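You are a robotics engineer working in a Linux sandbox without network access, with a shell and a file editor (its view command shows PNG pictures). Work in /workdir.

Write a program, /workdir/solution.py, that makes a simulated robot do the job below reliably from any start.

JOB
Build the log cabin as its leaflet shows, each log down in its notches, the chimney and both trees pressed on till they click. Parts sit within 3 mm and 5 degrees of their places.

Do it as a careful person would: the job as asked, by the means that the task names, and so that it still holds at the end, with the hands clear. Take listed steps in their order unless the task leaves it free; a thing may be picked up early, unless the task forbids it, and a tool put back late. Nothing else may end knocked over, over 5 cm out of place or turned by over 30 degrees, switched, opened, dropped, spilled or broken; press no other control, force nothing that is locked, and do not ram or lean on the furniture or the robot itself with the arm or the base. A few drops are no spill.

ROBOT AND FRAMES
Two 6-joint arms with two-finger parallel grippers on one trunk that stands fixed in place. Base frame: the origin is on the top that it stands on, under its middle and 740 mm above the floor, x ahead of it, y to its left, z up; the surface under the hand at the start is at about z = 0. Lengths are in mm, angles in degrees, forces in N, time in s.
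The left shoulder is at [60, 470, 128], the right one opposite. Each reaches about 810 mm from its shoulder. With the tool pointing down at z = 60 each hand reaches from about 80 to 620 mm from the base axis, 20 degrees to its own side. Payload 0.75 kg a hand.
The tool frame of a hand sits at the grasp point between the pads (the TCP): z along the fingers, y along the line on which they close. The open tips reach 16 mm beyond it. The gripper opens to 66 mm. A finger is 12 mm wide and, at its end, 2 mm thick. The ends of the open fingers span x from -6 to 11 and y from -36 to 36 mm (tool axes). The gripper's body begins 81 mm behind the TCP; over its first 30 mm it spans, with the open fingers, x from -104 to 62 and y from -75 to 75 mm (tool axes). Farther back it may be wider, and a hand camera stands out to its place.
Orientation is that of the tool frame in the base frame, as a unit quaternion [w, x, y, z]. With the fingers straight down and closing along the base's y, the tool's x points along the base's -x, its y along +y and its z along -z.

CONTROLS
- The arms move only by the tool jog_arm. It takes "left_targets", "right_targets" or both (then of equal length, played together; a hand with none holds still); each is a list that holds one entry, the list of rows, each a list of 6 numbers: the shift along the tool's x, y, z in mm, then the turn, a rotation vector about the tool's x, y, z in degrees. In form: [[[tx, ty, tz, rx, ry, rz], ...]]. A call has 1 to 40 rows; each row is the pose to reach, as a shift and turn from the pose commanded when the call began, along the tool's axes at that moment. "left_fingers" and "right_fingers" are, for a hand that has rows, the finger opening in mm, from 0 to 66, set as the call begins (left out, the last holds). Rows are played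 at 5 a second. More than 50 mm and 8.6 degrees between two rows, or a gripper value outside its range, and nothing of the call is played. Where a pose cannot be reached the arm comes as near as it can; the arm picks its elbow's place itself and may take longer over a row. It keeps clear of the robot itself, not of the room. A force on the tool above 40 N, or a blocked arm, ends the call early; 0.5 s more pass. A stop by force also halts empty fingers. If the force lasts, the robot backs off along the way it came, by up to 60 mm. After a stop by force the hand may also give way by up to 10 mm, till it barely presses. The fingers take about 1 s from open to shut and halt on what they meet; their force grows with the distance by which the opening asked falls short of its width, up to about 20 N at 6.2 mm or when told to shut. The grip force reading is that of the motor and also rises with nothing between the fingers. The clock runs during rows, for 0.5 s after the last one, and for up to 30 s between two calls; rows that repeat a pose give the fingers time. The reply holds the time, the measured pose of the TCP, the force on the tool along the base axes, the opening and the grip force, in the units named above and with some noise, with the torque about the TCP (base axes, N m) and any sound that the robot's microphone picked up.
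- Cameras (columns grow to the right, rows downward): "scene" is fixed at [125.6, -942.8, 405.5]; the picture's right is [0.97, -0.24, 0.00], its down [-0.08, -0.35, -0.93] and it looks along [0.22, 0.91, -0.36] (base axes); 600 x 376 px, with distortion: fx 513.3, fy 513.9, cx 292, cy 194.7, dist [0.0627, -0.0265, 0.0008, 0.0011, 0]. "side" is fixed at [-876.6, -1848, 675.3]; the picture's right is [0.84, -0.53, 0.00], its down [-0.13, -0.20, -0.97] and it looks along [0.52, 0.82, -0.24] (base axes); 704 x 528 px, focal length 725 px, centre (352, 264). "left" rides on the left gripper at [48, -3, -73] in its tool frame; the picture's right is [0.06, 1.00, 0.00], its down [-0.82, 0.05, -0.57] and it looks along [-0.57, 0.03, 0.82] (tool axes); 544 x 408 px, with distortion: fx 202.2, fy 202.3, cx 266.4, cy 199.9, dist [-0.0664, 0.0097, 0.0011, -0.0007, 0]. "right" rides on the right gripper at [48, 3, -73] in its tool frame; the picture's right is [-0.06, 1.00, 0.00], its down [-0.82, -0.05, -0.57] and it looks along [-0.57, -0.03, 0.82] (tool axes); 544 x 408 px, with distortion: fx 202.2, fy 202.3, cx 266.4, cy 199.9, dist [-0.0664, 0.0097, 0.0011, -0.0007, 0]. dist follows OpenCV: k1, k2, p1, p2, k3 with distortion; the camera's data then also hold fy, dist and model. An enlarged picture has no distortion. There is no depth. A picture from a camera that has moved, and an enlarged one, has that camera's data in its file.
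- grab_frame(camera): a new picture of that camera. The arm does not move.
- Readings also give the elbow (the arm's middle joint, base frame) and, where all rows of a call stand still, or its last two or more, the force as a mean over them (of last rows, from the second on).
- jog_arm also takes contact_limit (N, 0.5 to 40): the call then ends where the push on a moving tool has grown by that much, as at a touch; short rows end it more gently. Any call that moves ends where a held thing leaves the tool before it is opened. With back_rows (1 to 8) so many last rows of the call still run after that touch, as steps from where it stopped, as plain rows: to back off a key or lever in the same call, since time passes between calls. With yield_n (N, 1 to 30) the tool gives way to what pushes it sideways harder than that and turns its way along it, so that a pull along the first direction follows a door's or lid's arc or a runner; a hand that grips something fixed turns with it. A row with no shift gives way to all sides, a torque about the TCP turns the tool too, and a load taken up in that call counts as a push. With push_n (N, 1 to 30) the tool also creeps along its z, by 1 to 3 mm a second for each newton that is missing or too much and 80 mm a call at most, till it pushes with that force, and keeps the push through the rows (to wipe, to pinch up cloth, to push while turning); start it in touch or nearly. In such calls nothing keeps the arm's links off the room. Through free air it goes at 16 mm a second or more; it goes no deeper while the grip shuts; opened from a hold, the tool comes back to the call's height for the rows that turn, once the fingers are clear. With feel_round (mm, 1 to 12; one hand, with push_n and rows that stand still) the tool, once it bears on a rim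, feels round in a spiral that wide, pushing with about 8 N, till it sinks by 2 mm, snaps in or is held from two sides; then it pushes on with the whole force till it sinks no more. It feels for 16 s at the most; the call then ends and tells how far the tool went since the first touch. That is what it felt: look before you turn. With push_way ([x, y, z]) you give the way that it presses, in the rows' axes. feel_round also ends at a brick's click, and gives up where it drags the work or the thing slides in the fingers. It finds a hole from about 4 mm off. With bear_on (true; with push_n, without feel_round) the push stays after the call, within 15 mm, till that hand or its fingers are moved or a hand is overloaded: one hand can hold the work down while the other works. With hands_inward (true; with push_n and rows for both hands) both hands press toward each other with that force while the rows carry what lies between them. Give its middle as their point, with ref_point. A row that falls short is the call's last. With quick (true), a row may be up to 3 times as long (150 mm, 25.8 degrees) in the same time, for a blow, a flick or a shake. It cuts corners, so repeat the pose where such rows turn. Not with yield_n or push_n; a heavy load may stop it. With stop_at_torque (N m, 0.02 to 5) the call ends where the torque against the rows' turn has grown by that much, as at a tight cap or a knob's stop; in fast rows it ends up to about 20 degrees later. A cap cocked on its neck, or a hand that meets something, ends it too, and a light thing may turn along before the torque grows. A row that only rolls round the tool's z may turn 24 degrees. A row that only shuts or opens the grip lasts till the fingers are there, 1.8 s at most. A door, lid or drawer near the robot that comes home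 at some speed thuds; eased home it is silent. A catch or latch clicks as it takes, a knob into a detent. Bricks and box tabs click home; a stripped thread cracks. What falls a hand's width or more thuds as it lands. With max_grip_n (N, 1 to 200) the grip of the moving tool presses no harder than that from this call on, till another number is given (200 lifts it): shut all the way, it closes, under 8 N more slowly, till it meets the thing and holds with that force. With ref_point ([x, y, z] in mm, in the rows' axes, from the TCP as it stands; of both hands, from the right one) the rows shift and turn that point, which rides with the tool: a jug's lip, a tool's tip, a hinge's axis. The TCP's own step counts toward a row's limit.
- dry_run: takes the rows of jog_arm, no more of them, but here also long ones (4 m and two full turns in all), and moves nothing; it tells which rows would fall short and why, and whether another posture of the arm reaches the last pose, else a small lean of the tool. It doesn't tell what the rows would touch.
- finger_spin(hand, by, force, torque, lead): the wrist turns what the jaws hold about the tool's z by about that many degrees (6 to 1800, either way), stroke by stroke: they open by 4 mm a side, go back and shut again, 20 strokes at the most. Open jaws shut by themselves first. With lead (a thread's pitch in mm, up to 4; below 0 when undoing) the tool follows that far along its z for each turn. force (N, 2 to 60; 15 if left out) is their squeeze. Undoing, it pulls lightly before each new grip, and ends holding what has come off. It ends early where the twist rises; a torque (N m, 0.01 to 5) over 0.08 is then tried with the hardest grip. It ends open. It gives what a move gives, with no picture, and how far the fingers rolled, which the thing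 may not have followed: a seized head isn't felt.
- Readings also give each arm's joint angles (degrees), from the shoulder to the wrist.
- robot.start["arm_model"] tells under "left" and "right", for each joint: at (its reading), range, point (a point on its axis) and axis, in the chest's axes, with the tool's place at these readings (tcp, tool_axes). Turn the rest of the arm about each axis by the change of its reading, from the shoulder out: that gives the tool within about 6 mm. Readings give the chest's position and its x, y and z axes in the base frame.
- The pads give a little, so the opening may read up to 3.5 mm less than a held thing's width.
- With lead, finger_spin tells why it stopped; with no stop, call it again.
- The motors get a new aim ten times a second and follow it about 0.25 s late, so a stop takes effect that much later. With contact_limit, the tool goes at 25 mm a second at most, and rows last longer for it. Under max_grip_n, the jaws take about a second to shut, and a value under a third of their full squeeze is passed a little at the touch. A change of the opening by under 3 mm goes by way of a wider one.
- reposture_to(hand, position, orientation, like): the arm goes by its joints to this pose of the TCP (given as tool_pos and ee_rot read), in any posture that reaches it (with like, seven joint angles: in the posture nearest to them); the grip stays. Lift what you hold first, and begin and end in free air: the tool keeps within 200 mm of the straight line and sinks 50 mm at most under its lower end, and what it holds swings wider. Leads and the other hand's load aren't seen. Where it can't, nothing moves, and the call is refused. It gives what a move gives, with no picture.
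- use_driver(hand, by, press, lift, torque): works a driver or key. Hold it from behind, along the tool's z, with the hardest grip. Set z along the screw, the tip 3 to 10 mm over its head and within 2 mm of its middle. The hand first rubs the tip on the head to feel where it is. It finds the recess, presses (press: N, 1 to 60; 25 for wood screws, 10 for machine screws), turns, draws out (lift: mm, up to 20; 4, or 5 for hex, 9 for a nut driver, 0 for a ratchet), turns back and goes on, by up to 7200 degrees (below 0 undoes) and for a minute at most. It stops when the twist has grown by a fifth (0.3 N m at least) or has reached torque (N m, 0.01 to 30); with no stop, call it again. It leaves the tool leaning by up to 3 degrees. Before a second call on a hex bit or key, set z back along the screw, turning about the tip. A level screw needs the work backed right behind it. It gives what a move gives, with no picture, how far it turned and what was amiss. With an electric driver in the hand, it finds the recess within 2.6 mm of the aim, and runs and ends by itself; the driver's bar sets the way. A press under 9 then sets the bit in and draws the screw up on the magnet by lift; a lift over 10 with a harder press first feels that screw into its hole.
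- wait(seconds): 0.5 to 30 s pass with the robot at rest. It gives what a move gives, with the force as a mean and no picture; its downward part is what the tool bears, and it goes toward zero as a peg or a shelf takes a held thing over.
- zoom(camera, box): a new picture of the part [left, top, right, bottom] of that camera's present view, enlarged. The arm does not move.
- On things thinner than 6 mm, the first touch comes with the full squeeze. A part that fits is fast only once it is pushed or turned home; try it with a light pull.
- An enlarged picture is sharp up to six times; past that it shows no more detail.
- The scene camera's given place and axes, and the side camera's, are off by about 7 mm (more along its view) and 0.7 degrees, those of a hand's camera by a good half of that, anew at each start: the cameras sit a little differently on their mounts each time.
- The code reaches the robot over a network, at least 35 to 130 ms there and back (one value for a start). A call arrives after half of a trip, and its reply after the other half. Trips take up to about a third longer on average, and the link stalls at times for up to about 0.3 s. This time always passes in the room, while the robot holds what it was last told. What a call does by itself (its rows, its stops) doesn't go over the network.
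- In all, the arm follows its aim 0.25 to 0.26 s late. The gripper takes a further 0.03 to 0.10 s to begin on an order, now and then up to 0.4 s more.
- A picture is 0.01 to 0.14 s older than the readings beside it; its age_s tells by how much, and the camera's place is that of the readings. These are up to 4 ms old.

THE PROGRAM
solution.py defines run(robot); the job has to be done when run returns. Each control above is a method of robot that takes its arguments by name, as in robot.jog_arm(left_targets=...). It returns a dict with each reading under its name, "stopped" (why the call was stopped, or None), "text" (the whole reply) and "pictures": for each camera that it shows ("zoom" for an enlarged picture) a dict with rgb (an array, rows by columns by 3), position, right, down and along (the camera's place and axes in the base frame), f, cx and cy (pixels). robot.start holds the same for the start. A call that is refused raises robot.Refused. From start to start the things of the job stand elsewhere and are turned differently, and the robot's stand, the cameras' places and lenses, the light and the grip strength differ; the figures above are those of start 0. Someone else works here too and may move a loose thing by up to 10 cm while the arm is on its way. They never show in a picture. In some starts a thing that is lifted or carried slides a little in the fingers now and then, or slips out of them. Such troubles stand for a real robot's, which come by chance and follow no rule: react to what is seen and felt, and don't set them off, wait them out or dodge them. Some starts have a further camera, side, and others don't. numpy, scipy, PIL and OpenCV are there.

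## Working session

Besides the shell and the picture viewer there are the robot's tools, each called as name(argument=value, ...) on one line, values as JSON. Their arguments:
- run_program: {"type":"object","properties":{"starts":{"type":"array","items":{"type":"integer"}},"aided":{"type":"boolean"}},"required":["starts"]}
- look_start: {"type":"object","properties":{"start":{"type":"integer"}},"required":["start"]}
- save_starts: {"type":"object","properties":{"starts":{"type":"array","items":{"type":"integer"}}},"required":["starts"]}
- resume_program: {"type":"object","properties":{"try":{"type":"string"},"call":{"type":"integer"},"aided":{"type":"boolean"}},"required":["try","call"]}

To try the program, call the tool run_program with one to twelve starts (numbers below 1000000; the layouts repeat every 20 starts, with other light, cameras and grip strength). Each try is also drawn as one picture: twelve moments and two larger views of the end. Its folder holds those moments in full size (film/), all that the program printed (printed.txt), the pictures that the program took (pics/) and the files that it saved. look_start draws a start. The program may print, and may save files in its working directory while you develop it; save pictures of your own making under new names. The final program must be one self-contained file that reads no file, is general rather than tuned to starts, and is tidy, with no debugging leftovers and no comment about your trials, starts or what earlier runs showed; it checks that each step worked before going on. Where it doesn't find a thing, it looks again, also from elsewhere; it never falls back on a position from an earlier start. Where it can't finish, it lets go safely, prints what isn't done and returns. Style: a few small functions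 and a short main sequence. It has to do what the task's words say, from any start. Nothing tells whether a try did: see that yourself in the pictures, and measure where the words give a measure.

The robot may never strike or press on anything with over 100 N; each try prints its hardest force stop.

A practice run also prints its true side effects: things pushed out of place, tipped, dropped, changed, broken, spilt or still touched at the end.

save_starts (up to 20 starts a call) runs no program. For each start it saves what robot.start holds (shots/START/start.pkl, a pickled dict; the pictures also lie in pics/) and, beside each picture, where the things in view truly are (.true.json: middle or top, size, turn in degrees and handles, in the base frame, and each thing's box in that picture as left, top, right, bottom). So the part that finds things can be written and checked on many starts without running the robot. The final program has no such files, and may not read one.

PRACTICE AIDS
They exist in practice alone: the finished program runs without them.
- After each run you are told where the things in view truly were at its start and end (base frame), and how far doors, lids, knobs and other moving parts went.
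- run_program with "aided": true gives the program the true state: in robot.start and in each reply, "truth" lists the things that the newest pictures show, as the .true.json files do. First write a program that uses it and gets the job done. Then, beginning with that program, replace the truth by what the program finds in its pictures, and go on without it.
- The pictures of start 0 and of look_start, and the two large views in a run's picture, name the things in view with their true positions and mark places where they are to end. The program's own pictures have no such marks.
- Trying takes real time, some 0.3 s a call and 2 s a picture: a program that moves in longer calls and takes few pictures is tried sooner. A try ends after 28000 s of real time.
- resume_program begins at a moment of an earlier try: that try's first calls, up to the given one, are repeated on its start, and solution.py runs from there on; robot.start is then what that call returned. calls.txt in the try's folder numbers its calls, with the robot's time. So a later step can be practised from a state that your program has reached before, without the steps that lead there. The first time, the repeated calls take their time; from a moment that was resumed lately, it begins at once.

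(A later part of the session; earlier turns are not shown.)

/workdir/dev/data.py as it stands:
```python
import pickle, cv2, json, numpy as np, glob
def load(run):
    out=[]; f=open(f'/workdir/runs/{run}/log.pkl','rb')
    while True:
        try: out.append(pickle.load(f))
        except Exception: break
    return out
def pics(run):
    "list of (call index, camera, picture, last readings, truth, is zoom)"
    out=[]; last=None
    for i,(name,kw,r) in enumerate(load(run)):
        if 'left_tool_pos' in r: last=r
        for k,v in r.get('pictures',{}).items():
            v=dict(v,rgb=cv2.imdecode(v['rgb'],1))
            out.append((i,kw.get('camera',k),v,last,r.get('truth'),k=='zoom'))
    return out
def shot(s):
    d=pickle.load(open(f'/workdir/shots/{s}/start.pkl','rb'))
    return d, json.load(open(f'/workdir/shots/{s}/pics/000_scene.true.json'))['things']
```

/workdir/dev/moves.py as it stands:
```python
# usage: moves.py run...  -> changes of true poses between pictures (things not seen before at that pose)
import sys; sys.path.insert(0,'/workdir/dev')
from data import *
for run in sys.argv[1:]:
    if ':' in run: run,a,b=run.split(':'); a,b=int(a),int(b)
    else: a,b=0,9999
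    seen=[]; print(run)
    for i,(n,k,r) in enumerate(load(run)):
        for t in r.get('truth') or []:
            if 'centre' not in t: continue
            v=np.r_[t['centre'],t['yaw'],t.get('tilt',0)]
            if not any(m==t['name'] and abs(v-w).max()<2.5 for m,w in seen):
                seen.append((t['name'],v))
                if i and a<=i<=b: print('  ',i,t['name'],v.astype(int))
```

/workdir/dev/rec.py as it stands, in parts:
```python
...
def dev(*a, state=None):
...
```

run_program(starts=[45,46,47,48], aided=true)

```text
start 45: the program ran to its end; ended at 454 s after 266 calls; force stops 2, the hardest at 40 N; side effects: none; picture: runs/021_start45/film.png
truly, at the start (base frame, mm): cabin base middle [360.0, 43.0, 15.0], turned -90.0 degrees; long log middle [217.0, 286.0, 21.0], turned -92.0 degrees; long log middle [270.0, 285.0, 21.0], turned -92.0 degrees; short log middle [222.0, 466.0, 21.0], turned -92.0 degrees; short log middle [275.0, 464.0, 21.0], turned -92.0 degrees; long log middle [323.0, 283.0, 21.0], turned -92.0 degrees; long log middle [376.0, 281.0, 21.0], turned -92.0 degrees; short log middle [328.0, 463.0, 21.0], turned -92.0 degrees; short log middle [381.0, 461.0, 21.0], turned -92.0 degrees; long log middle [429.0, 279.0, 21.0], turned -92.0 degrees; long log middle [482.0, 278.0, 21.0], turned -92.0 degrees; gable middle [442.0, 459.0, 37.0], turned -92.0 degrees; gable middle [447.0, -170.0, 37.0], turned -85.0 degrees; ridge pole middle [461.0, -339.0, 16.0], turned -85.0 degrees; cabin door panel middle [305.0, -162.0, 35.0], turned -85.0 degrees; cabin roof middle [336.0, -345.0, 46.0], turned -85.0 degrees
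truly, at the end (base frame, mm): cabin base middle [360.0, 43.0, 15.0], turned -90.0 degrees; long log middle [217.0, 286.0, 21.0], turned -92.0 degrees; long log middle [270.0, 285.0, 21.0], turned -92.0 degrees; short log middle [222.0, 466.0, 21.0], turned -92.0 degrees; short log middle [275.0, 464.0, 21.0], turned -92.0 degrees; long log middle [323.0, 283.0, 21.0], turned -92.0 degrees; long log middle [376.0, 281.0, 21.0], turned -92.0 degrees; short log middle [328.0, 463.0, 21.0], turned -92.0 degrees; short log middle [381.0, 461.0, 21.0], turned -92.0 degrees; long log middle [429.0, 279.0, 21.0], turned -92.0 degrees; long log middle [482.0, 278.0, 21.0], turned -92.0 degrees; gable middle [442.0, 459.0, 37.0], turned -92.0 degrees; gable middle [446.0, -170.0, 37.0], turned -85.0 degrees; ridge pole middle [461.0, -339.0, 16.0], turned -85.0 degrees; cabin door panel middle [300.0, -114.0, 28.0], turned 95.0 degrees; cabin roof middle [336.0, -345.0, 46.0], turned -85.0 degrees
  67   80 INTERRUPTED FORCED DROP door at [ 314. -168.  110.] width 0.2
 120  194 INTERRUPTED no hand can take the door as it lies
 120  194 INTERRUPTED no hand can take the door as it lies
 120  194 INTERRUPTED no hand can take the door as it lies
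 120  194 INTERRUPTED no hand can take the door as it lies
 120  194 INTERRUPTED no hand can take the door as it lies
 120  194 INTERRUPTED no hand can take the door as it lies
 120  194 INTERRUPTED no hand can take the door as it lies
 120  194 INTERRUPTED no hand can take the door as it lies
 120  194 INTERRUPTED no hand can take the door as it lies
 120  194 INTERRUPTED no hand can take the door as it lies
 120  194 INTERRUPTED no hand can take the door as it lies
 120  194 INTERRUPTED no hand can take the door as it lies
 120  194 INTERRUPTED no hand can take the door as it lies
FAILED door
 133  225 INTERRUPTED FORCED DROP tree at [266.  62.  81.] width 15.7
 142  238 INTERRUPTED stopped in row 5 (right hand): the force on the tool passed its limit at 40 N (the readings are from after the stop); the comman
 155  255 INTERRUPTED stopped in row 8 (right hand): the force on the tool passed its limit at 40 N (the readings are from after the stop); the comman
 217  368 INTERRUPTED FORCED DROP tree at [ 243. -165.   92.] width 0.1
The cabin is built.

start 46: the program ran to its end; ended at 1745 s after 806 calls; force stops 8, the hardest at 49 N; side effects: none; picture: runs/021_start46/film.png
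truly, at the start (base frame, mm): cabin base middle [372.0, 37.0, 15.0], turned -92.0 degrees; long log middle [215.0, 279.0, 21.0], turned -85.0 degrees; long log middle [267.0, 284.0, 21.0], turned -85.0 degrees; short log middle [199.0, 459.0, 21.0], turned -85.0 degrees; short log middle [251.0, 463.0, 21.0], turned -85.0 degrees; long log middle [320.0, 289.0, 21.0], turned -85.0 degrees; long log middle [373.0, 293.0, 21.0], turned -85.0 degrees; short log middle [304.0, 468.0, 21.0], turned -85.0 degrees; short log middle [357.0, 473.0, 21.0], turned -85.0 degrees; long log middle [426.0, 298.0, 21.0], turned -85.0 degrees; long log middle [478.0, 303.0, 21.0], turned -85.0 degrees; gable middle [418.0, 478.0, 37.0], turned -85.0 degrees; gable middle [456.0, -174.0, 37.0], turned -89.0 degrees; ridge pole middle [458.0, -344.0, 16.0], turned -89.0 degrees; cabin door panel middle [315.0, -156.0, 35.0], turned -89.0 degrees; cabin roof middle [333.0, -341.0, 46.0], turned -89.0 degrees
truly, at the end (base frame, mm): cabin base middle [372.0, 39.0, 15.0], turned -93.0 degrees; long log middle [215.0, 279.0, 21.0], turned -85.0 degrees; long log middle [267.0, 284.0, 21.0], turned -85.0 degrees; short log middle [199.0, 459.0, 21.0], turned -85.0 degrees; short log middle [251.0, 463.0, 21.0], turned -85.0 degrees; long log middle [320.0, 289.0, 21.0], turned -85.0 degrees; long log middle [373.0, 293.0, 21.0], turned -85.0 degrees; short log middle [304.0, 468.0, 21.0], turned -85.0 degrees; short log middle [357.0, 473.0, 21.0], turned -85.0 degrees; long log middle [426.0, 298.0, 21.0], turned -85.0 degrees; long log middle [478.0, 303.0, 21.0], turned -85.0 degrees; gable middle [418.0, 478.0, 37.0], turned -85.0 degrees; gable middle [452.0, -197.0, 37.0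], turned -87.0 degrees; ridge pole middle [460.0, -366.0, 16.0], turned -87.0 degrees; cabin door panel middle [334.0, 40.0, 44.0], turned 87.0 degrees; cabin roof middle [335.0, -366.0, 46.0], turned -88.0 degrees
  68   83 INTERRUPTED FORCED DROP door at [ 339. -114.  115.] width 0.3
  89  126 INTERRUPTED the door is not where it was
 201  397 INTERRUPTED stopped in row 8 (right hand): the force on the tool passed its limit at 47 N (the readings are from after the stop); the comman
 299  631 INTERRUPTED stopped in row 8 (right hand): the force on the tool passed its limit at 47 N (the readings are from after the stop); the comman
 397  866 INTERRUPTED stopped in row 8 (right hand): the force on the tool passed its limit at 40 N (the readings are from after the stop); the comman
 495 1102 INTERRUPTED stopped in row 8 (right hand): the force on the tool passed its limit at 40 N (the readings are from after the stop); the comman
 584 1327 INTERRUPTED stopped in row 8 (right hand): the force on the tool passed its limit at 44 N (the readings are from after the stop); the comman
 596 1356 INTERRUPTED stopped in row 1 (right hand): the force on the tool passed its limit at 47 N (the readings are from after the stop); the comman
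 607 1380 INTERRUPTED stopped in row 1 (right hand): the force on the tool passed its limit at 43 N (the readings are from after the stop); the comman
 619 1407 INTERRUPTED stopped in row 1 (right hand): the force on the tool passed its limit at 49 N (the readings are from after the stop); the comman
 681 1513 INTERRUPTED FORCED DROP tree at [238. -41.  68.] width 0.0
 759 1663 INTERRUPTED FORCED DROP tree at [ 246. -188.   78.] width 8.9
The cabin is built.

start 47: the program ran to its end; ended at 383 s after 246 calls; force stops 0; side effects: none; picture: runs/021_start47/film.png
truly, at the start (base frame, mm): cabin base middle [341.0, 39.0, 15.0], turned -96.0 degrees; long log middle [218.0, 299.0, 21.0], turned -94.0 degrees; long log middle [271.0, 296.0, 21.0], turned -94.0 degrees; short log middle [230.0, 479.0, 21.0], turned -94.0 degrees; short log middle [283.0, 475.0, 21.0], turned -94.0 degrees; long log middle [324.0, 292.0, 21.0], turned -94.0 degrees; long log middle [377.0, 289.0, 21.0], turned -94.0 degrees; short log middle [336.0, 472.0, 21.0], turned -94.0 degrees; short log middle [389.0, 469.0, 21.0], turned -94.0 degrees; long log middle [430.0, 286.0, 21.0], turned -94.0 degrees; long log middle [483.0, 282.0, 21.0], turned -94.0 degrees; gable middle [450.0, 465.0, 37.0], turned -94.0 degrees; gable middle [454.0, -190.0, 37.0], turned -88.0 degrees; ridge pole middle [460.0, -360.0, 16.0], turned -88.0 degrees; cabin door panel middle [313.0, -175.0, 35.0], turned -88.0 degrees; cabin roof middle [335.0, -359.0, 46.0], turned -88.0 degrees
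truly, at the end (base frame, mm): cabin base middle [341.0, 39.0, 15.0], turned -96.0 degrees; long log middle [218.0, 299.0, 21.0], turned -94.0 degrees; long log middle [271.0, 296.0, 21.0], turned -94.0 degrees; short log middle [230.0, 479.0, 21.0], turned -94.0 degrees; short log middle [283.0, 475.0, 21.0], turned -94.0 degrees; long log middle [324.0, 292.0, 21.0], turned -94.0 degrees; long log middle [377.0, 289.0, 21.0], turned -94.0 degrees; short log middle [336.0, 472.0, 21.0], turned -94.0 degrees; short log middle [389.0, 469.0, 21.0], turned -94.0 degrees; long log middle [430.0, 286.0, 21.0], turned -94.0 degrees; long log middle [483.0, 282.0, 21.0], turned -94.0 degrees; gable middle [450.0, 465.0, 37.0], turned -94.0 degrees; gable middle [454.0, -190.0, 37.0], turned -88.0 degrees; ridge pole middle [460.0, -360.0, 16.0], turned -88.0 degrees; cabin door panel middle [303.0, 44.0, 44.0], turned 85.0 degrees; cabin roof middle [335.0, -359.0, 46.0], turned -88.0 degrees
  56   60 INTERRUPTED FORCED DROP door at [ 330. -138.  117.] width 0.0
  75   98 INTERRUPTED the door is not where it was
 127  187 INTERRUPTED FORCED DROP tree at [ 207. -173.   90.] width 0.0
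 199  298 INTERRUPTED FORCED DROP tree at [ 237. -169.   78.] width 10.5
The cabin is built.

start 48: the program ran to its end; ended at 811 s after 369 calls; force stops 3, the hardest at 54 N; side effects: none; picture: runs/021_start48/film.png
truly, at the start (base frame, mm): cabin base middle [354.0, 39.0, 15.0], turned -95.0 degrees; long log middle [212.0, 287.0, 21.0], turned -90.0 degrees; long log middle [265.0, 287.0, 21.0], turned -90.0 degrees; short log middle [213.0, 467.0, 21.0], turned -90.0 degrees; short log middle [266.0, 467.0, 21.0], turned -90.0 degrees; long log middle [318.0, 286.0, 21.0], turned -90.0 degrees; long log middle [371.0, 286.0, 21.0], turned -90.0 degrees; short log middle [319.0, 466.0, 21.0], turned -90.0 degrees; short log middle [372.0, 466.0, 21.0], turned -90.0 degrees; long log middle [424.0, 286.0, 21.0], turned -90.0 degrees; long log middle [477.0, 286.0, 21.0], turned -90.0 degrees; gable middle [433.0, 466.0, 37.0], turned -90.0 degrees; gable middle [474.0, -193.0, 37.0], turned -90.0 degrees; ridge pole middle [475.0, -363.0, 16.0], turned -90.0 degrees; cabin door panel middle [334.0, -174.0, 35.0], turned -90.0 degrees; cabin roof middle [350.0, -359.0, 46.0], turned -90.0 degrees
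truly, at the end (base frame, mm): cabin base middle [354.0, 39.0, 15.0], turned -95.0 degrees; long log middle [212.0, 287.0, 21.0], turned -90.0 degrees; long log middle [265.0, 287.0, 21.0], turned -90.0 degrees; short log middle [213.0, 467.0, 21.0], turned -90.0 degrees; short log middle [266.0, 467.0, 21.0], turned -90.0 degrees; long log middle [318.0, 286.0, 21.0], turned -90.0 degrees; long log middle [371.0, 286.0, 21.0], turned -90.0 degrees; short log middle [319.0, 466.0, 21.0], turned -90.0 degrees; short log middle [372.0, 466.0, 21.0], turned -90.0 degrees; long log middle [424.0, 286.0, 21.0], turned -90.0 degrees; long log middle [477.0, 286.0, 21.0], turned -90.0 degrees; gable middle [433.0, 466.0, 37.0], turned -90.0 degrees; gable middle [474.0, -193.0, 37.0], turned -90.0 degrees; ridge pole middle [475.0, -363.0, 16.0], turned -90.0 degrees; cabin door panel middle [374.0, -110.0, 9.0], turned 90.0 degrees; cabin roof middle [350.0, -359.0, 46.0], turned -90.0 degrees
  64   74 INTERRUPTED FORCED DROP door at [354. -74. 112.] width 0.1
  73   93 INTERRUPTED no hand can take the door as it lies
  73   93 INTERRUPTED no hand can take the door as it lies
  73   93 INTERRUPTED no hand can take the door as it lies
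  73   93 INTERRUPTED no hand can take the door as it lies
  73   93 INTERRUPTED no hand can take the door as it lies
  73   93 INTERRUPTED no hand can take the door as it lies
  73   93 INTERRUPTED no hand can take the door as it lies
  73   93 INTERRUPTED no hand can take the door as it lies
  73   93 INTERRUPTED no hand can take the door as it lies
  73   93 INTERRUPTED no hand can take the door as it lies
  73   93 INTERRUPTED no hand can take the door as it lies
  73   93 INTERRUPTED no hand can take the door as it lies
  73   93 INTERRUPTED no hand can take the door as it lies
FAILED door
  87  132 INTERRUPTED FORCED DROP tree at [269.   8.  80.] width 0.1
 105  175 INTERRUPTED the tree is not where it was
 147  294 INTERRUPTED the tree is not where it was
 176  357 INTERRUPTED there is no free way
 178  371 INTERRUPTED there is no free way
 180  386 INTERRUPTED there is no free way
 212  474 INTERRUPTED the tree is not where it was
 226  527 INTERRUPTED stopped in row 8 (right hand): the force on the tool passed its limit at 40 N (the readings are from after the stop) (hand on th
 300  682 INTERRUPTED FORCED DROP tree at [276. -36.  76.] width 0.1
The cabin is built.
```

```bash
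cd /workdir; export OMP_NUM_THREADS=1; cat > dev/v.sh <<'E'
# v.sh RUN a b [exclude regex]
awk -v a=$2 -v b=$3 '$1>=a && $1<=b' /workdir/runs/$1/dev.txt | grep -Ev "${4:-look |settle|inspect|OVER}" | cut -c1-${W:-175} | uniq
E
chmod +x dev/v.sh; dev/v.sh 021_start45 67 156; python3 dev/moves.py 021_start45 021_start48;  python3 dev/show.py 021_start45 70 119 120 135 141 154
```

```text
  67   80 INTERRUPTED FORCED DROP door at [ 314. -168.  110.] width 0.2
  68   82 travel left [280 340 290] height 265.95
  69   84 travel right [306 -169 280] height 152.00
  71   86 travel right [187 -52.6 243] height 242.61
  73   90 travel right [238 -226 243] height 242.61
  75   95 travel right [365 -223 243] height 241.81
  77   99   guess door 0.40 [.65 .71 .08] -1.69 [299 -121 29.3] 96.76 [-.12 -.21 .97]
  77   99   guess door 0.53 [.99 .52 .32] -2.25 [306 -117 30] -26.83 [-.84 .46 .28]
  77   99 travel right [280 -340 290] height 242.49
  78  106 travel left [270 165 270] height 270.00
  80  108 travel left [305 400 300] height 269.94
  82  111 travel left [410 375 270] height 270.00
  84  114 travel right [270 -95 270] height 270.00
  86  117 travel right [187 -49.9 242] height 242.45
  88  121 travel right [237 -222 242] height 242.45
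  90  126 travel right [364 -220 242] height 240.44
  92  130   guess door 0.41 [.66 .74 .09] -1.75 [298 -121 29.6] 95.97 [-.13 -.20 .97]
  92  130 travel right [305 -330 300] height 240.99
  94  136 travel right [189 -62.2 242] height 242.33
  96  140 travel right [192 -189 242] height 241.78
  98  144 travel right [366 -232 242] height 242.32
 100  149   guess door 0.34 [.72 .56 .13] -1.86 [302 -119 24] 105.57 [.11 -.23 .97]
 100  149 travel right [410 -305 270] height 241.35
 102  155 travel right [380 -117 270] height 269.94
 104  158 travel right [189 -49.3 242] height 242.09
 106  162 travel right [192 -176 242] height 242.09
 108  166 travel right [366 -219 242] height 242.09
 110  171   guess door 0.35 [.71 .59 .14] -2.01 [302 -120 23.8] 104.49 [.07 -.23 .97]
 110  171   guess door 0.48 [.99 .51 .21] -2.29 [307 -118 28.7] 149.00 [.84 .45 -.31]
 110  171 travel right [220 -195 270] height 239.10
 112  178 travel right [340 -425 300] height 268.71
 114  181 travel right [189 -62.4 242] height 241.91
 116  185 travel right [192 -189 242] height 239.66
 118  189 travel right [366 -232 242] height 240.26
 120  194   guess door 0.30 [.78 .42 .08] -2.39 [298 -109 25.7] -88.77 [.27 .24 .93]
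 120  194   guess door 0.98 [1 1 .93] 0.54 [300 -118 26.9] 93.86 [.97 .01 -.25]
 120  194 FOUND door 0.98 [299 -116 26.3] 96.14 [.97 .02 -.26]
 120  194 INTERRUPTED no hand can take the door as it lies
 120  194 travel right [280 -340 290] height 240.86
 121  202 PLAN tree 4.51 right hold [.16 -.09 26.3] z [.25 .43 -.87] x [-.44 -.75 -.50] [78 -2 140 -48 29 86] [71 42 67 -8 42 16]
 121  202 travel right [198 -174 110] height 109.89
 129  218 GRIPPED 28.40 30.00 [1.17 .25 -1.03 -.67 -.08 -.07]
 130  219 travel right [283 114 79.6] height 60.77
 133  225 INTERRUPTED FORCED DROP tree at [266.  62.  81.] width 15.7
 134  227 travel right [283 114 79.6] height 79.59
 135  229 travel left [296 256 213] height 212.52
 142  238 STOP stopped in row 5 (right hand): the force on the tool passed its limit at 40 N (the readings are from after the stop); the commanded pose is now the measured one
 142  238 INTERRUPTED stopped in row 5 (right hand): the force on the tool passed its limit at 40 N (the readings are from after the stop); the commanded pose is now the measu
 143  240 travel right [282 111 76.3] height 76.30
 155  255 STOP stopped in row 8 (right hand): the force on the tool passed its limit at 40 N (the readings are from after the stop); the commanded pose is now the measured one
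 155  255 INTERRUPTED stopped in row 8 (right hand): the force on the tool passed its limit at 40 N (the readings are from after the stop); the commanded pose is now the measu
 156  257 travel left [280 340 290] height 216.02
021_start45
   64 cabin door panel [ 305 -163   60  -85    2]
   65 cabin door panel [ 305 -165   90  -85    2]
   66 cabin door panel [ 301 -114   28   95  104]
021_start48
   61 cabin door panel [ 333 -176   61  -90    1]
   62 cabin door panel [349 -78  91  -4  14]
   63 cabin door panel [ 373 -107    9   92   90]
   202 cabin door panel [ 374 -110    9   90   90]
```

```bash
cd /workdir && ls && wc -l src/*.py && cat src/10_geometry.py src/15_parts.py
```

```text
dev
pics
runs
shots
solution.py
src
start0
  116 src/10_geometry.py
  127 src/15_parts.py
  327 src/20_vision.py
   87 src/25_search.py
  259 src/30_arm.py
  173 src/40_bench.py
  176 src/50_plan.py
  285 src/60_task.py
 1550 total
from contextlib import suppress
from functools import cached_property
from itertools import combinations, islice, product
from operator import attrgetter, itemgetter

import cv2
import numpy as np
from scipy.linalg import block_diag
from scipy.spatial import ConvexHull
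from scipy.spatial.distance import cdist
from scipy.spatial.transform import Rotation

# ---------------------------------------------------------------- poses (4 x 4, mm and degrees)


def shift(x=0.0, y=0.0, z=0.0):
    T = np.eye(4)
    T[:3, 3] = x, y, z
    return T


def turn(x=0.0, y=0.0, z=0.0):
    T = np.eye(4)
    T[:3, :3] = cv2.Rodrigues(np.radians([x, y, z]))[0]
    return T


def frame(origin, x, y, z):
    T = shift(*origin)
    T[:3, :3] = Rotation.from_matrix(np.column_stack([x, y, z])).as_matrix()
    return T


def motion(v):
    return shift(*v[:3]) @ turn(*v[3:])


def motion_of(T):
    return np.r_[T[:3, 3], Rotation.from_matrix(T[:3, :3]).as_rotvec(degrees=True)]


def between(A, B):
    """Shift and turn that lead from pose A to pose B, in A's axes."""
    return motion_of(inv(A) @ B)


def apply(T, points):
    return np.asarray(points, float) @ T[:3, :3].T + T[:3, 3]


def unit(v):
    return v / np.maximum(norm(v, axis=-1, keepdims=True), 1e-9)


def yaw_of(T):
    return np.degrees(np.arctan2(T[1, 0], T[0, 0]))


inv, norm, random = np.linalg.inv, np.linalg.norm, np.random.default_rng(0)

# ---------------------------------------------------------------- shapes

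TABLE, BOARD, GRASS, LOG, BARK, FIR, BRICK, DOOR, PEG, FINGER = range(10)


class Shape:
    """A union of coloured convex pieces, with sample points along their edges."""

    def __init__(self, pieces, step=3.0):
        self.pieces, samples = [], []
        for colour, corners in pieces:
            corners = np.asarray(corners, float)
            hull = ConvexHull(corners)
            middle = (corners.min(0) + corners.max(0)) / 2
            planes = np.unique(hull.equations.round(4), axis=0)
            self.pieces.append((colour, planes, middle, norm(corners - middle, axis=1).max()))
            for i, j, k in [(i, j, k) for i, row in enumerate(hull.neighbors) for k, j in enumerate(row) if j > i]:
                n1, n2 = hull.equations[i, :3], hull.equations[j, :3]
                a, b = corners[np.delete(hull.simplices[i], k)]
                count = max(1, round(norm(b - a) / step)) if n1 @ n2 < 0.9999 else 0
                samples += [np.r_[a + (b - a) * (s + 0.5) / count, (b - a) / count, n1, n2, colour]
                            for s in range(count)]
        samples = np.array(samples)
        samples = samples[self.distance(samples[:, :3]) > -0.1]
        self.points, self.steps, self.face1, self.face2 = np.split(samples[:, :12], 4, axis=1)
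        self.colours = samples[:, 12].astype(int)
        self.hulls = [np.asarray(corners, float) for _, corners in pieces]
        self.corners = np.vstack(self.hulls)
        cells = np.vstack([self.corners, self.points])
        self.cloud = cells[np.unique((cells / 5).round(), axis=0, return_index=True)[1]]
        self.radius = norm(self.corners, axis=1).max()
        self.colour = pieces[0][0]
        core = (self.points - 2 * unit(self.face1 + self.face2))[self.colours == self.colour]
        self.core, self.middle = random.permutation(core)[:100], core.mean(0)

    def heights(self, pose):
        return apply(pose, self.corners)[:, 2]

    def distance(self, points):
        """About how far the points lie outside the shape; negative inside."""
        return np.min([(points @ p[:, :3].T + p[:, 3]).max(1) for _, p, _, _ in self.pieces], axis=0)


def box(xs, ys, zs):
    return np.array([(x, y, z) for x in xs for y in ys for z in zs], float)


def beam(xs, half_section):
    """A prism along x whose section is the given (y, z) points and their mirror images."""
    return np.array([(x, s * y, z) for x in xs for y, z in half_section for s in (-1, 1)], float)


def lathe(outline, at=(0, 0, 0), sides=20):
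    """A round piece about z from its (radius, z) points."""
    angles = np.arange(sides) * 2 * np.pi / sides
    return np.array([(r * np.cos(a), r * np.sin(a), z) for r, z in outline for a in angles]) + at


# ---------------------------------------------------------------- the kit

UPPER_HALF = [(11, 0), (9.3, 6.6), (4.2, 12)]
LOWER_HALF = [(y, -z) for y, z in UPPER_HALF]
PEG_OUTLINE = [(3, 0), (3, 8.5), (1.8, 10)]
PLATE_TOP, CABIN_Y, DOOR_Y, TREE_X, TREE_Y, CHIMNEY_X, RIDGE_TOP = 18, 20, -38, 75, -78, 50, 64.5


def log_pieces(length, section):
    half = length / 2
    waist = [(y, z) if abs(z) < 6 else (9.45, 6 * np.sign(z)) for y, z in section if abs(z) < 10]
    spans = [(-half, 13.3 - half), (36.7 - half, half - 36.7), (half - 13.3, half)]
    return [(LOG, beam((-half, half), waist))] + [(LOG, beam(span, section)) for span in spans]


def gable_pieces():
    cheek = np.array([(x, y, z) for x, z in [(8.4, 0), (8.4, 43), (62.5, 5.6), (62.5, 0)] for y in (-9.3, 9.3)])
    plate = [cheek, cheek * [-1, 1, 1], box((-8.4, 8.4), (-9.3, 9.3), (0, 29.4))]
    return log_pieces(125, LOWER_HALF + [(10, 4)]) + [(LOG, corners) for corners in plate]


def base_pieces():
    pieces = [(GRASS, np.vstack([box((a - 110, 110 - a), (b - 100, 100 - b), (c, PLATE_TOP - c))
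                                 for a, b, c in [(0, 1.2, 1.2), (1.2, 0, 1.2), (1.2, 1.2, 0)]]))]
    frame = (PLATE_TOP, PLATE_TOP + 7.7)
    for s in (-1, 1):
        sill = shift(60 * s, CABIN_Y, PLATE_TOP) @ turn(z=90)
        pieces += [(LOG, apply(sill, corners)) for _, corners in log_pieces(125, UPPER_HALF)]
        pieces += [(PEG, lathe(PEG_OUTLINE, (TREE_X * s, TREE_Y, PLATE_TOP), 12)),
                   (BARK, box((-20.5, 20.5), (DOOR_Y + 4.9 * s, DOOR_Y + 7.5 * s), frame)),
                   (BARK, box((17.9 * s, 20.5 * s), (DOOR_Y - 7.5, DOOR_Y + 7.5), frame))]
    return pieces


def roof_pieces():
    slope = np.array([(x, y, z) for x in (-89.6, 89.6) for y, z in [(0, 55), (0, 49), (69.7, 6.5), (69.2, 0)]])
    return [(BARK, slope), (BARK, slope * [1, -1, 1]), (BARK, box((-89.5, 89.5), (-8.7, 8.7), (49.3, RIDGE_TOP))),
            (PEG, lathe(PEG_OUTLINE, (CHIMNEY_X, 0, RIDGE_TOP), 12))]


def tree_pieces():
    tiers = [[(15, 12), (15, 21), (9, 34)], [(12, 34), (6, 47)], [(8.3, 47), (1, 63.6)]]
    return [(FIR, lathe(tier)) for tier in tiers] + [(BARK, lathe([(9, 0), (9, 12)]))]


def pole_pieces():
    return [(BARK, apply(turn(y=90), lathe([(7, -79), (7, 79)])))]


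def door_pieces():
    return [(DOOR, box((-17, 17), (-4, 4), (-26, 26))), (PEG, box((-8, 8), (-4.3, 4.3), (6.7, 19)))]


def chimney_pieces():
    return [(BRICK, lathe([(8.9, 0), (8.9, 26)])), (BRICK, lathe([(10.5, 26), (10.5, 29.5)]))]


class Kind:
    """A sort of part.

    alike: the turns that leave it the same; nearly: those that change only a detail.
    grips: frames at which the finger tips may end, coming down along z and closing along y.
    depth: how far it goes down into its place from where it first meets it.
    falls: the turns about x at which it can lie, other than upright.
    """

    def __init__(self, name, pieces, alike=(), nearly=(), grips=(), depth=0, falls=(), clicks=False):
        self.name, self.shape = name, Shape(pieces, 3 if np.ptp(pieces[0][1]) > 60 else 2)
        self.alike, self.nearly = [np.eye(4), *alike], [np.eye(4), *nearly]
        self.grips, self.depth, self.clicks = grips, depth, clicks
        self.rests = [shift(z=-self.shape.heights(turn(x=a)).min()) @ turn(x=a) for a in (0, *falls)]

    def width(self, hold):
        """How wide it is between the pads of a hand that has this pose on it."""
        probes = box((-1, 3, 8), np.arange(-33, 33, 0.5), (-4, 2, 8, 14))
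        return np.ptp(probes[self.shape.distance(apply(hold, probes)) < 0.25, 1])


def spots(z, offset, roll=0):
    return [turn(x=a) @ shift(x, 0, z) for a in {roll, -roll} for x in {0, offset, -offset}]


def by_the_foot(y, z):
    """The grip across the lower end of a part that has fallen over, which leaves its top to the other hand."""
    return [shift(0, y, z) @ turn(x=-105) @ turn(z=90)]


SLANTED = spots(-5, 0, 13) + spots(-4, 0, 25) + spots(-3.5, 0, 48)
FLAT = [shift(10 * s, -5, 15.5) @ turn(x=-90) @ turn(y=20 * s) for s in (1, -1)]  # across a gable that has fallen over
HALF_TURN = [turn(z=180)]
FLIPS = [turn(z=180), turn(x=180), turn(y=180)]
SPINS = [turn(z=a) for a in range(15, 360, 15)]
ROLLS = 30, 63, 90, 117, 150
OVAL = UPPER_HALF + LOWER_HALF
BASE = Kind("base", base_pieces(), nearly=SPINS[5::6])
LONG_LOG = Kind("long log", log_pieces(170, OVAL), FLIPS, grips=spots(-6, 22) + SLANTED, depth=6, falls=ROLLS)
SHORT_LOG = Kind("short log", log_pieces(125, OVAL), FLIPS, grips=spots(-6, 12) + SLANTED, depth=6, falls=ROLLS)
GABLE = Kind("gable", gable_pieces(), HALF_TURN, grips=spots(8, 28) + FLAT, depth=6, falls=[90])
POLE = Kind("ridge pole", pole_pieces(), FLIPS, grips=spots(-4.5, 20), depth=14)
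ROOF = Kind("roof", roof_pieces(), nearly=HALF_TURN, grips=spots(52, 20), depth=8)
PANEL = Kind("door", door_pieces(), HALF_TURN, nearly=[turn(y=180)], depth=8, falls=[90],
             grips=[shift(0, y, 6) @ turn(z=90) for y in (0, 4, -4)] + by_the_foot(-3, -12))
CHIMNEY = Kind("chimney", chimney_pieces(), SPINS, depth=10, falls=[87], clicks=True,
               grips=[shift(z=12) @ spin for spin in SPINS[:12]] + by_the_foot(-6, 4))
TREE = Kind("tree", tree_pieces(), SPINS, depth=10, falls=[104], clicks=True,
            grips=[shift(z=9) @ spin for spin in SPINS[:12]] + by_the_foot(-6, 4))


def layer(kind, z):
    if kind is LONG_LOG:
        return [(kind, shift(0, CABIN_Y + y, z)) for y in (37.5, -37.5)]
    return [(kind, shift(x, CABIN_Y, z) @ turn(z=90)) for x in (-60, 60)]


# The leaflet's steps: each part and its place on the base. The chimney's is on the roof.
LEAFLET = [
    *layer(LONG_LOG, 29.9), *layer(SHORT_LOG, 41.7), *layer(LONG_LOG, 53.5), *layer(SHORT_LOG, 65.4),
    *layer(LONG_LOG, 77.3), *layer(GABLE, 89.3),
    (POLE, shift(0, CABIN_Y, 126)),
    (PANEL, shift(0, DOOR_Y, 44)),
    (ROOF, shift(0, CABIN_Y, 89.3)),
    (CHIMNEY, shift(CHIMNEY_X, 0, RIDGE_TOP)),
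    (TREE, shift(-TREE_X, TREE_Y, PLATE_TOP)),
    (TREE, shift(TREE_X, TREE_Y, PLATE_TOP)),
]
```

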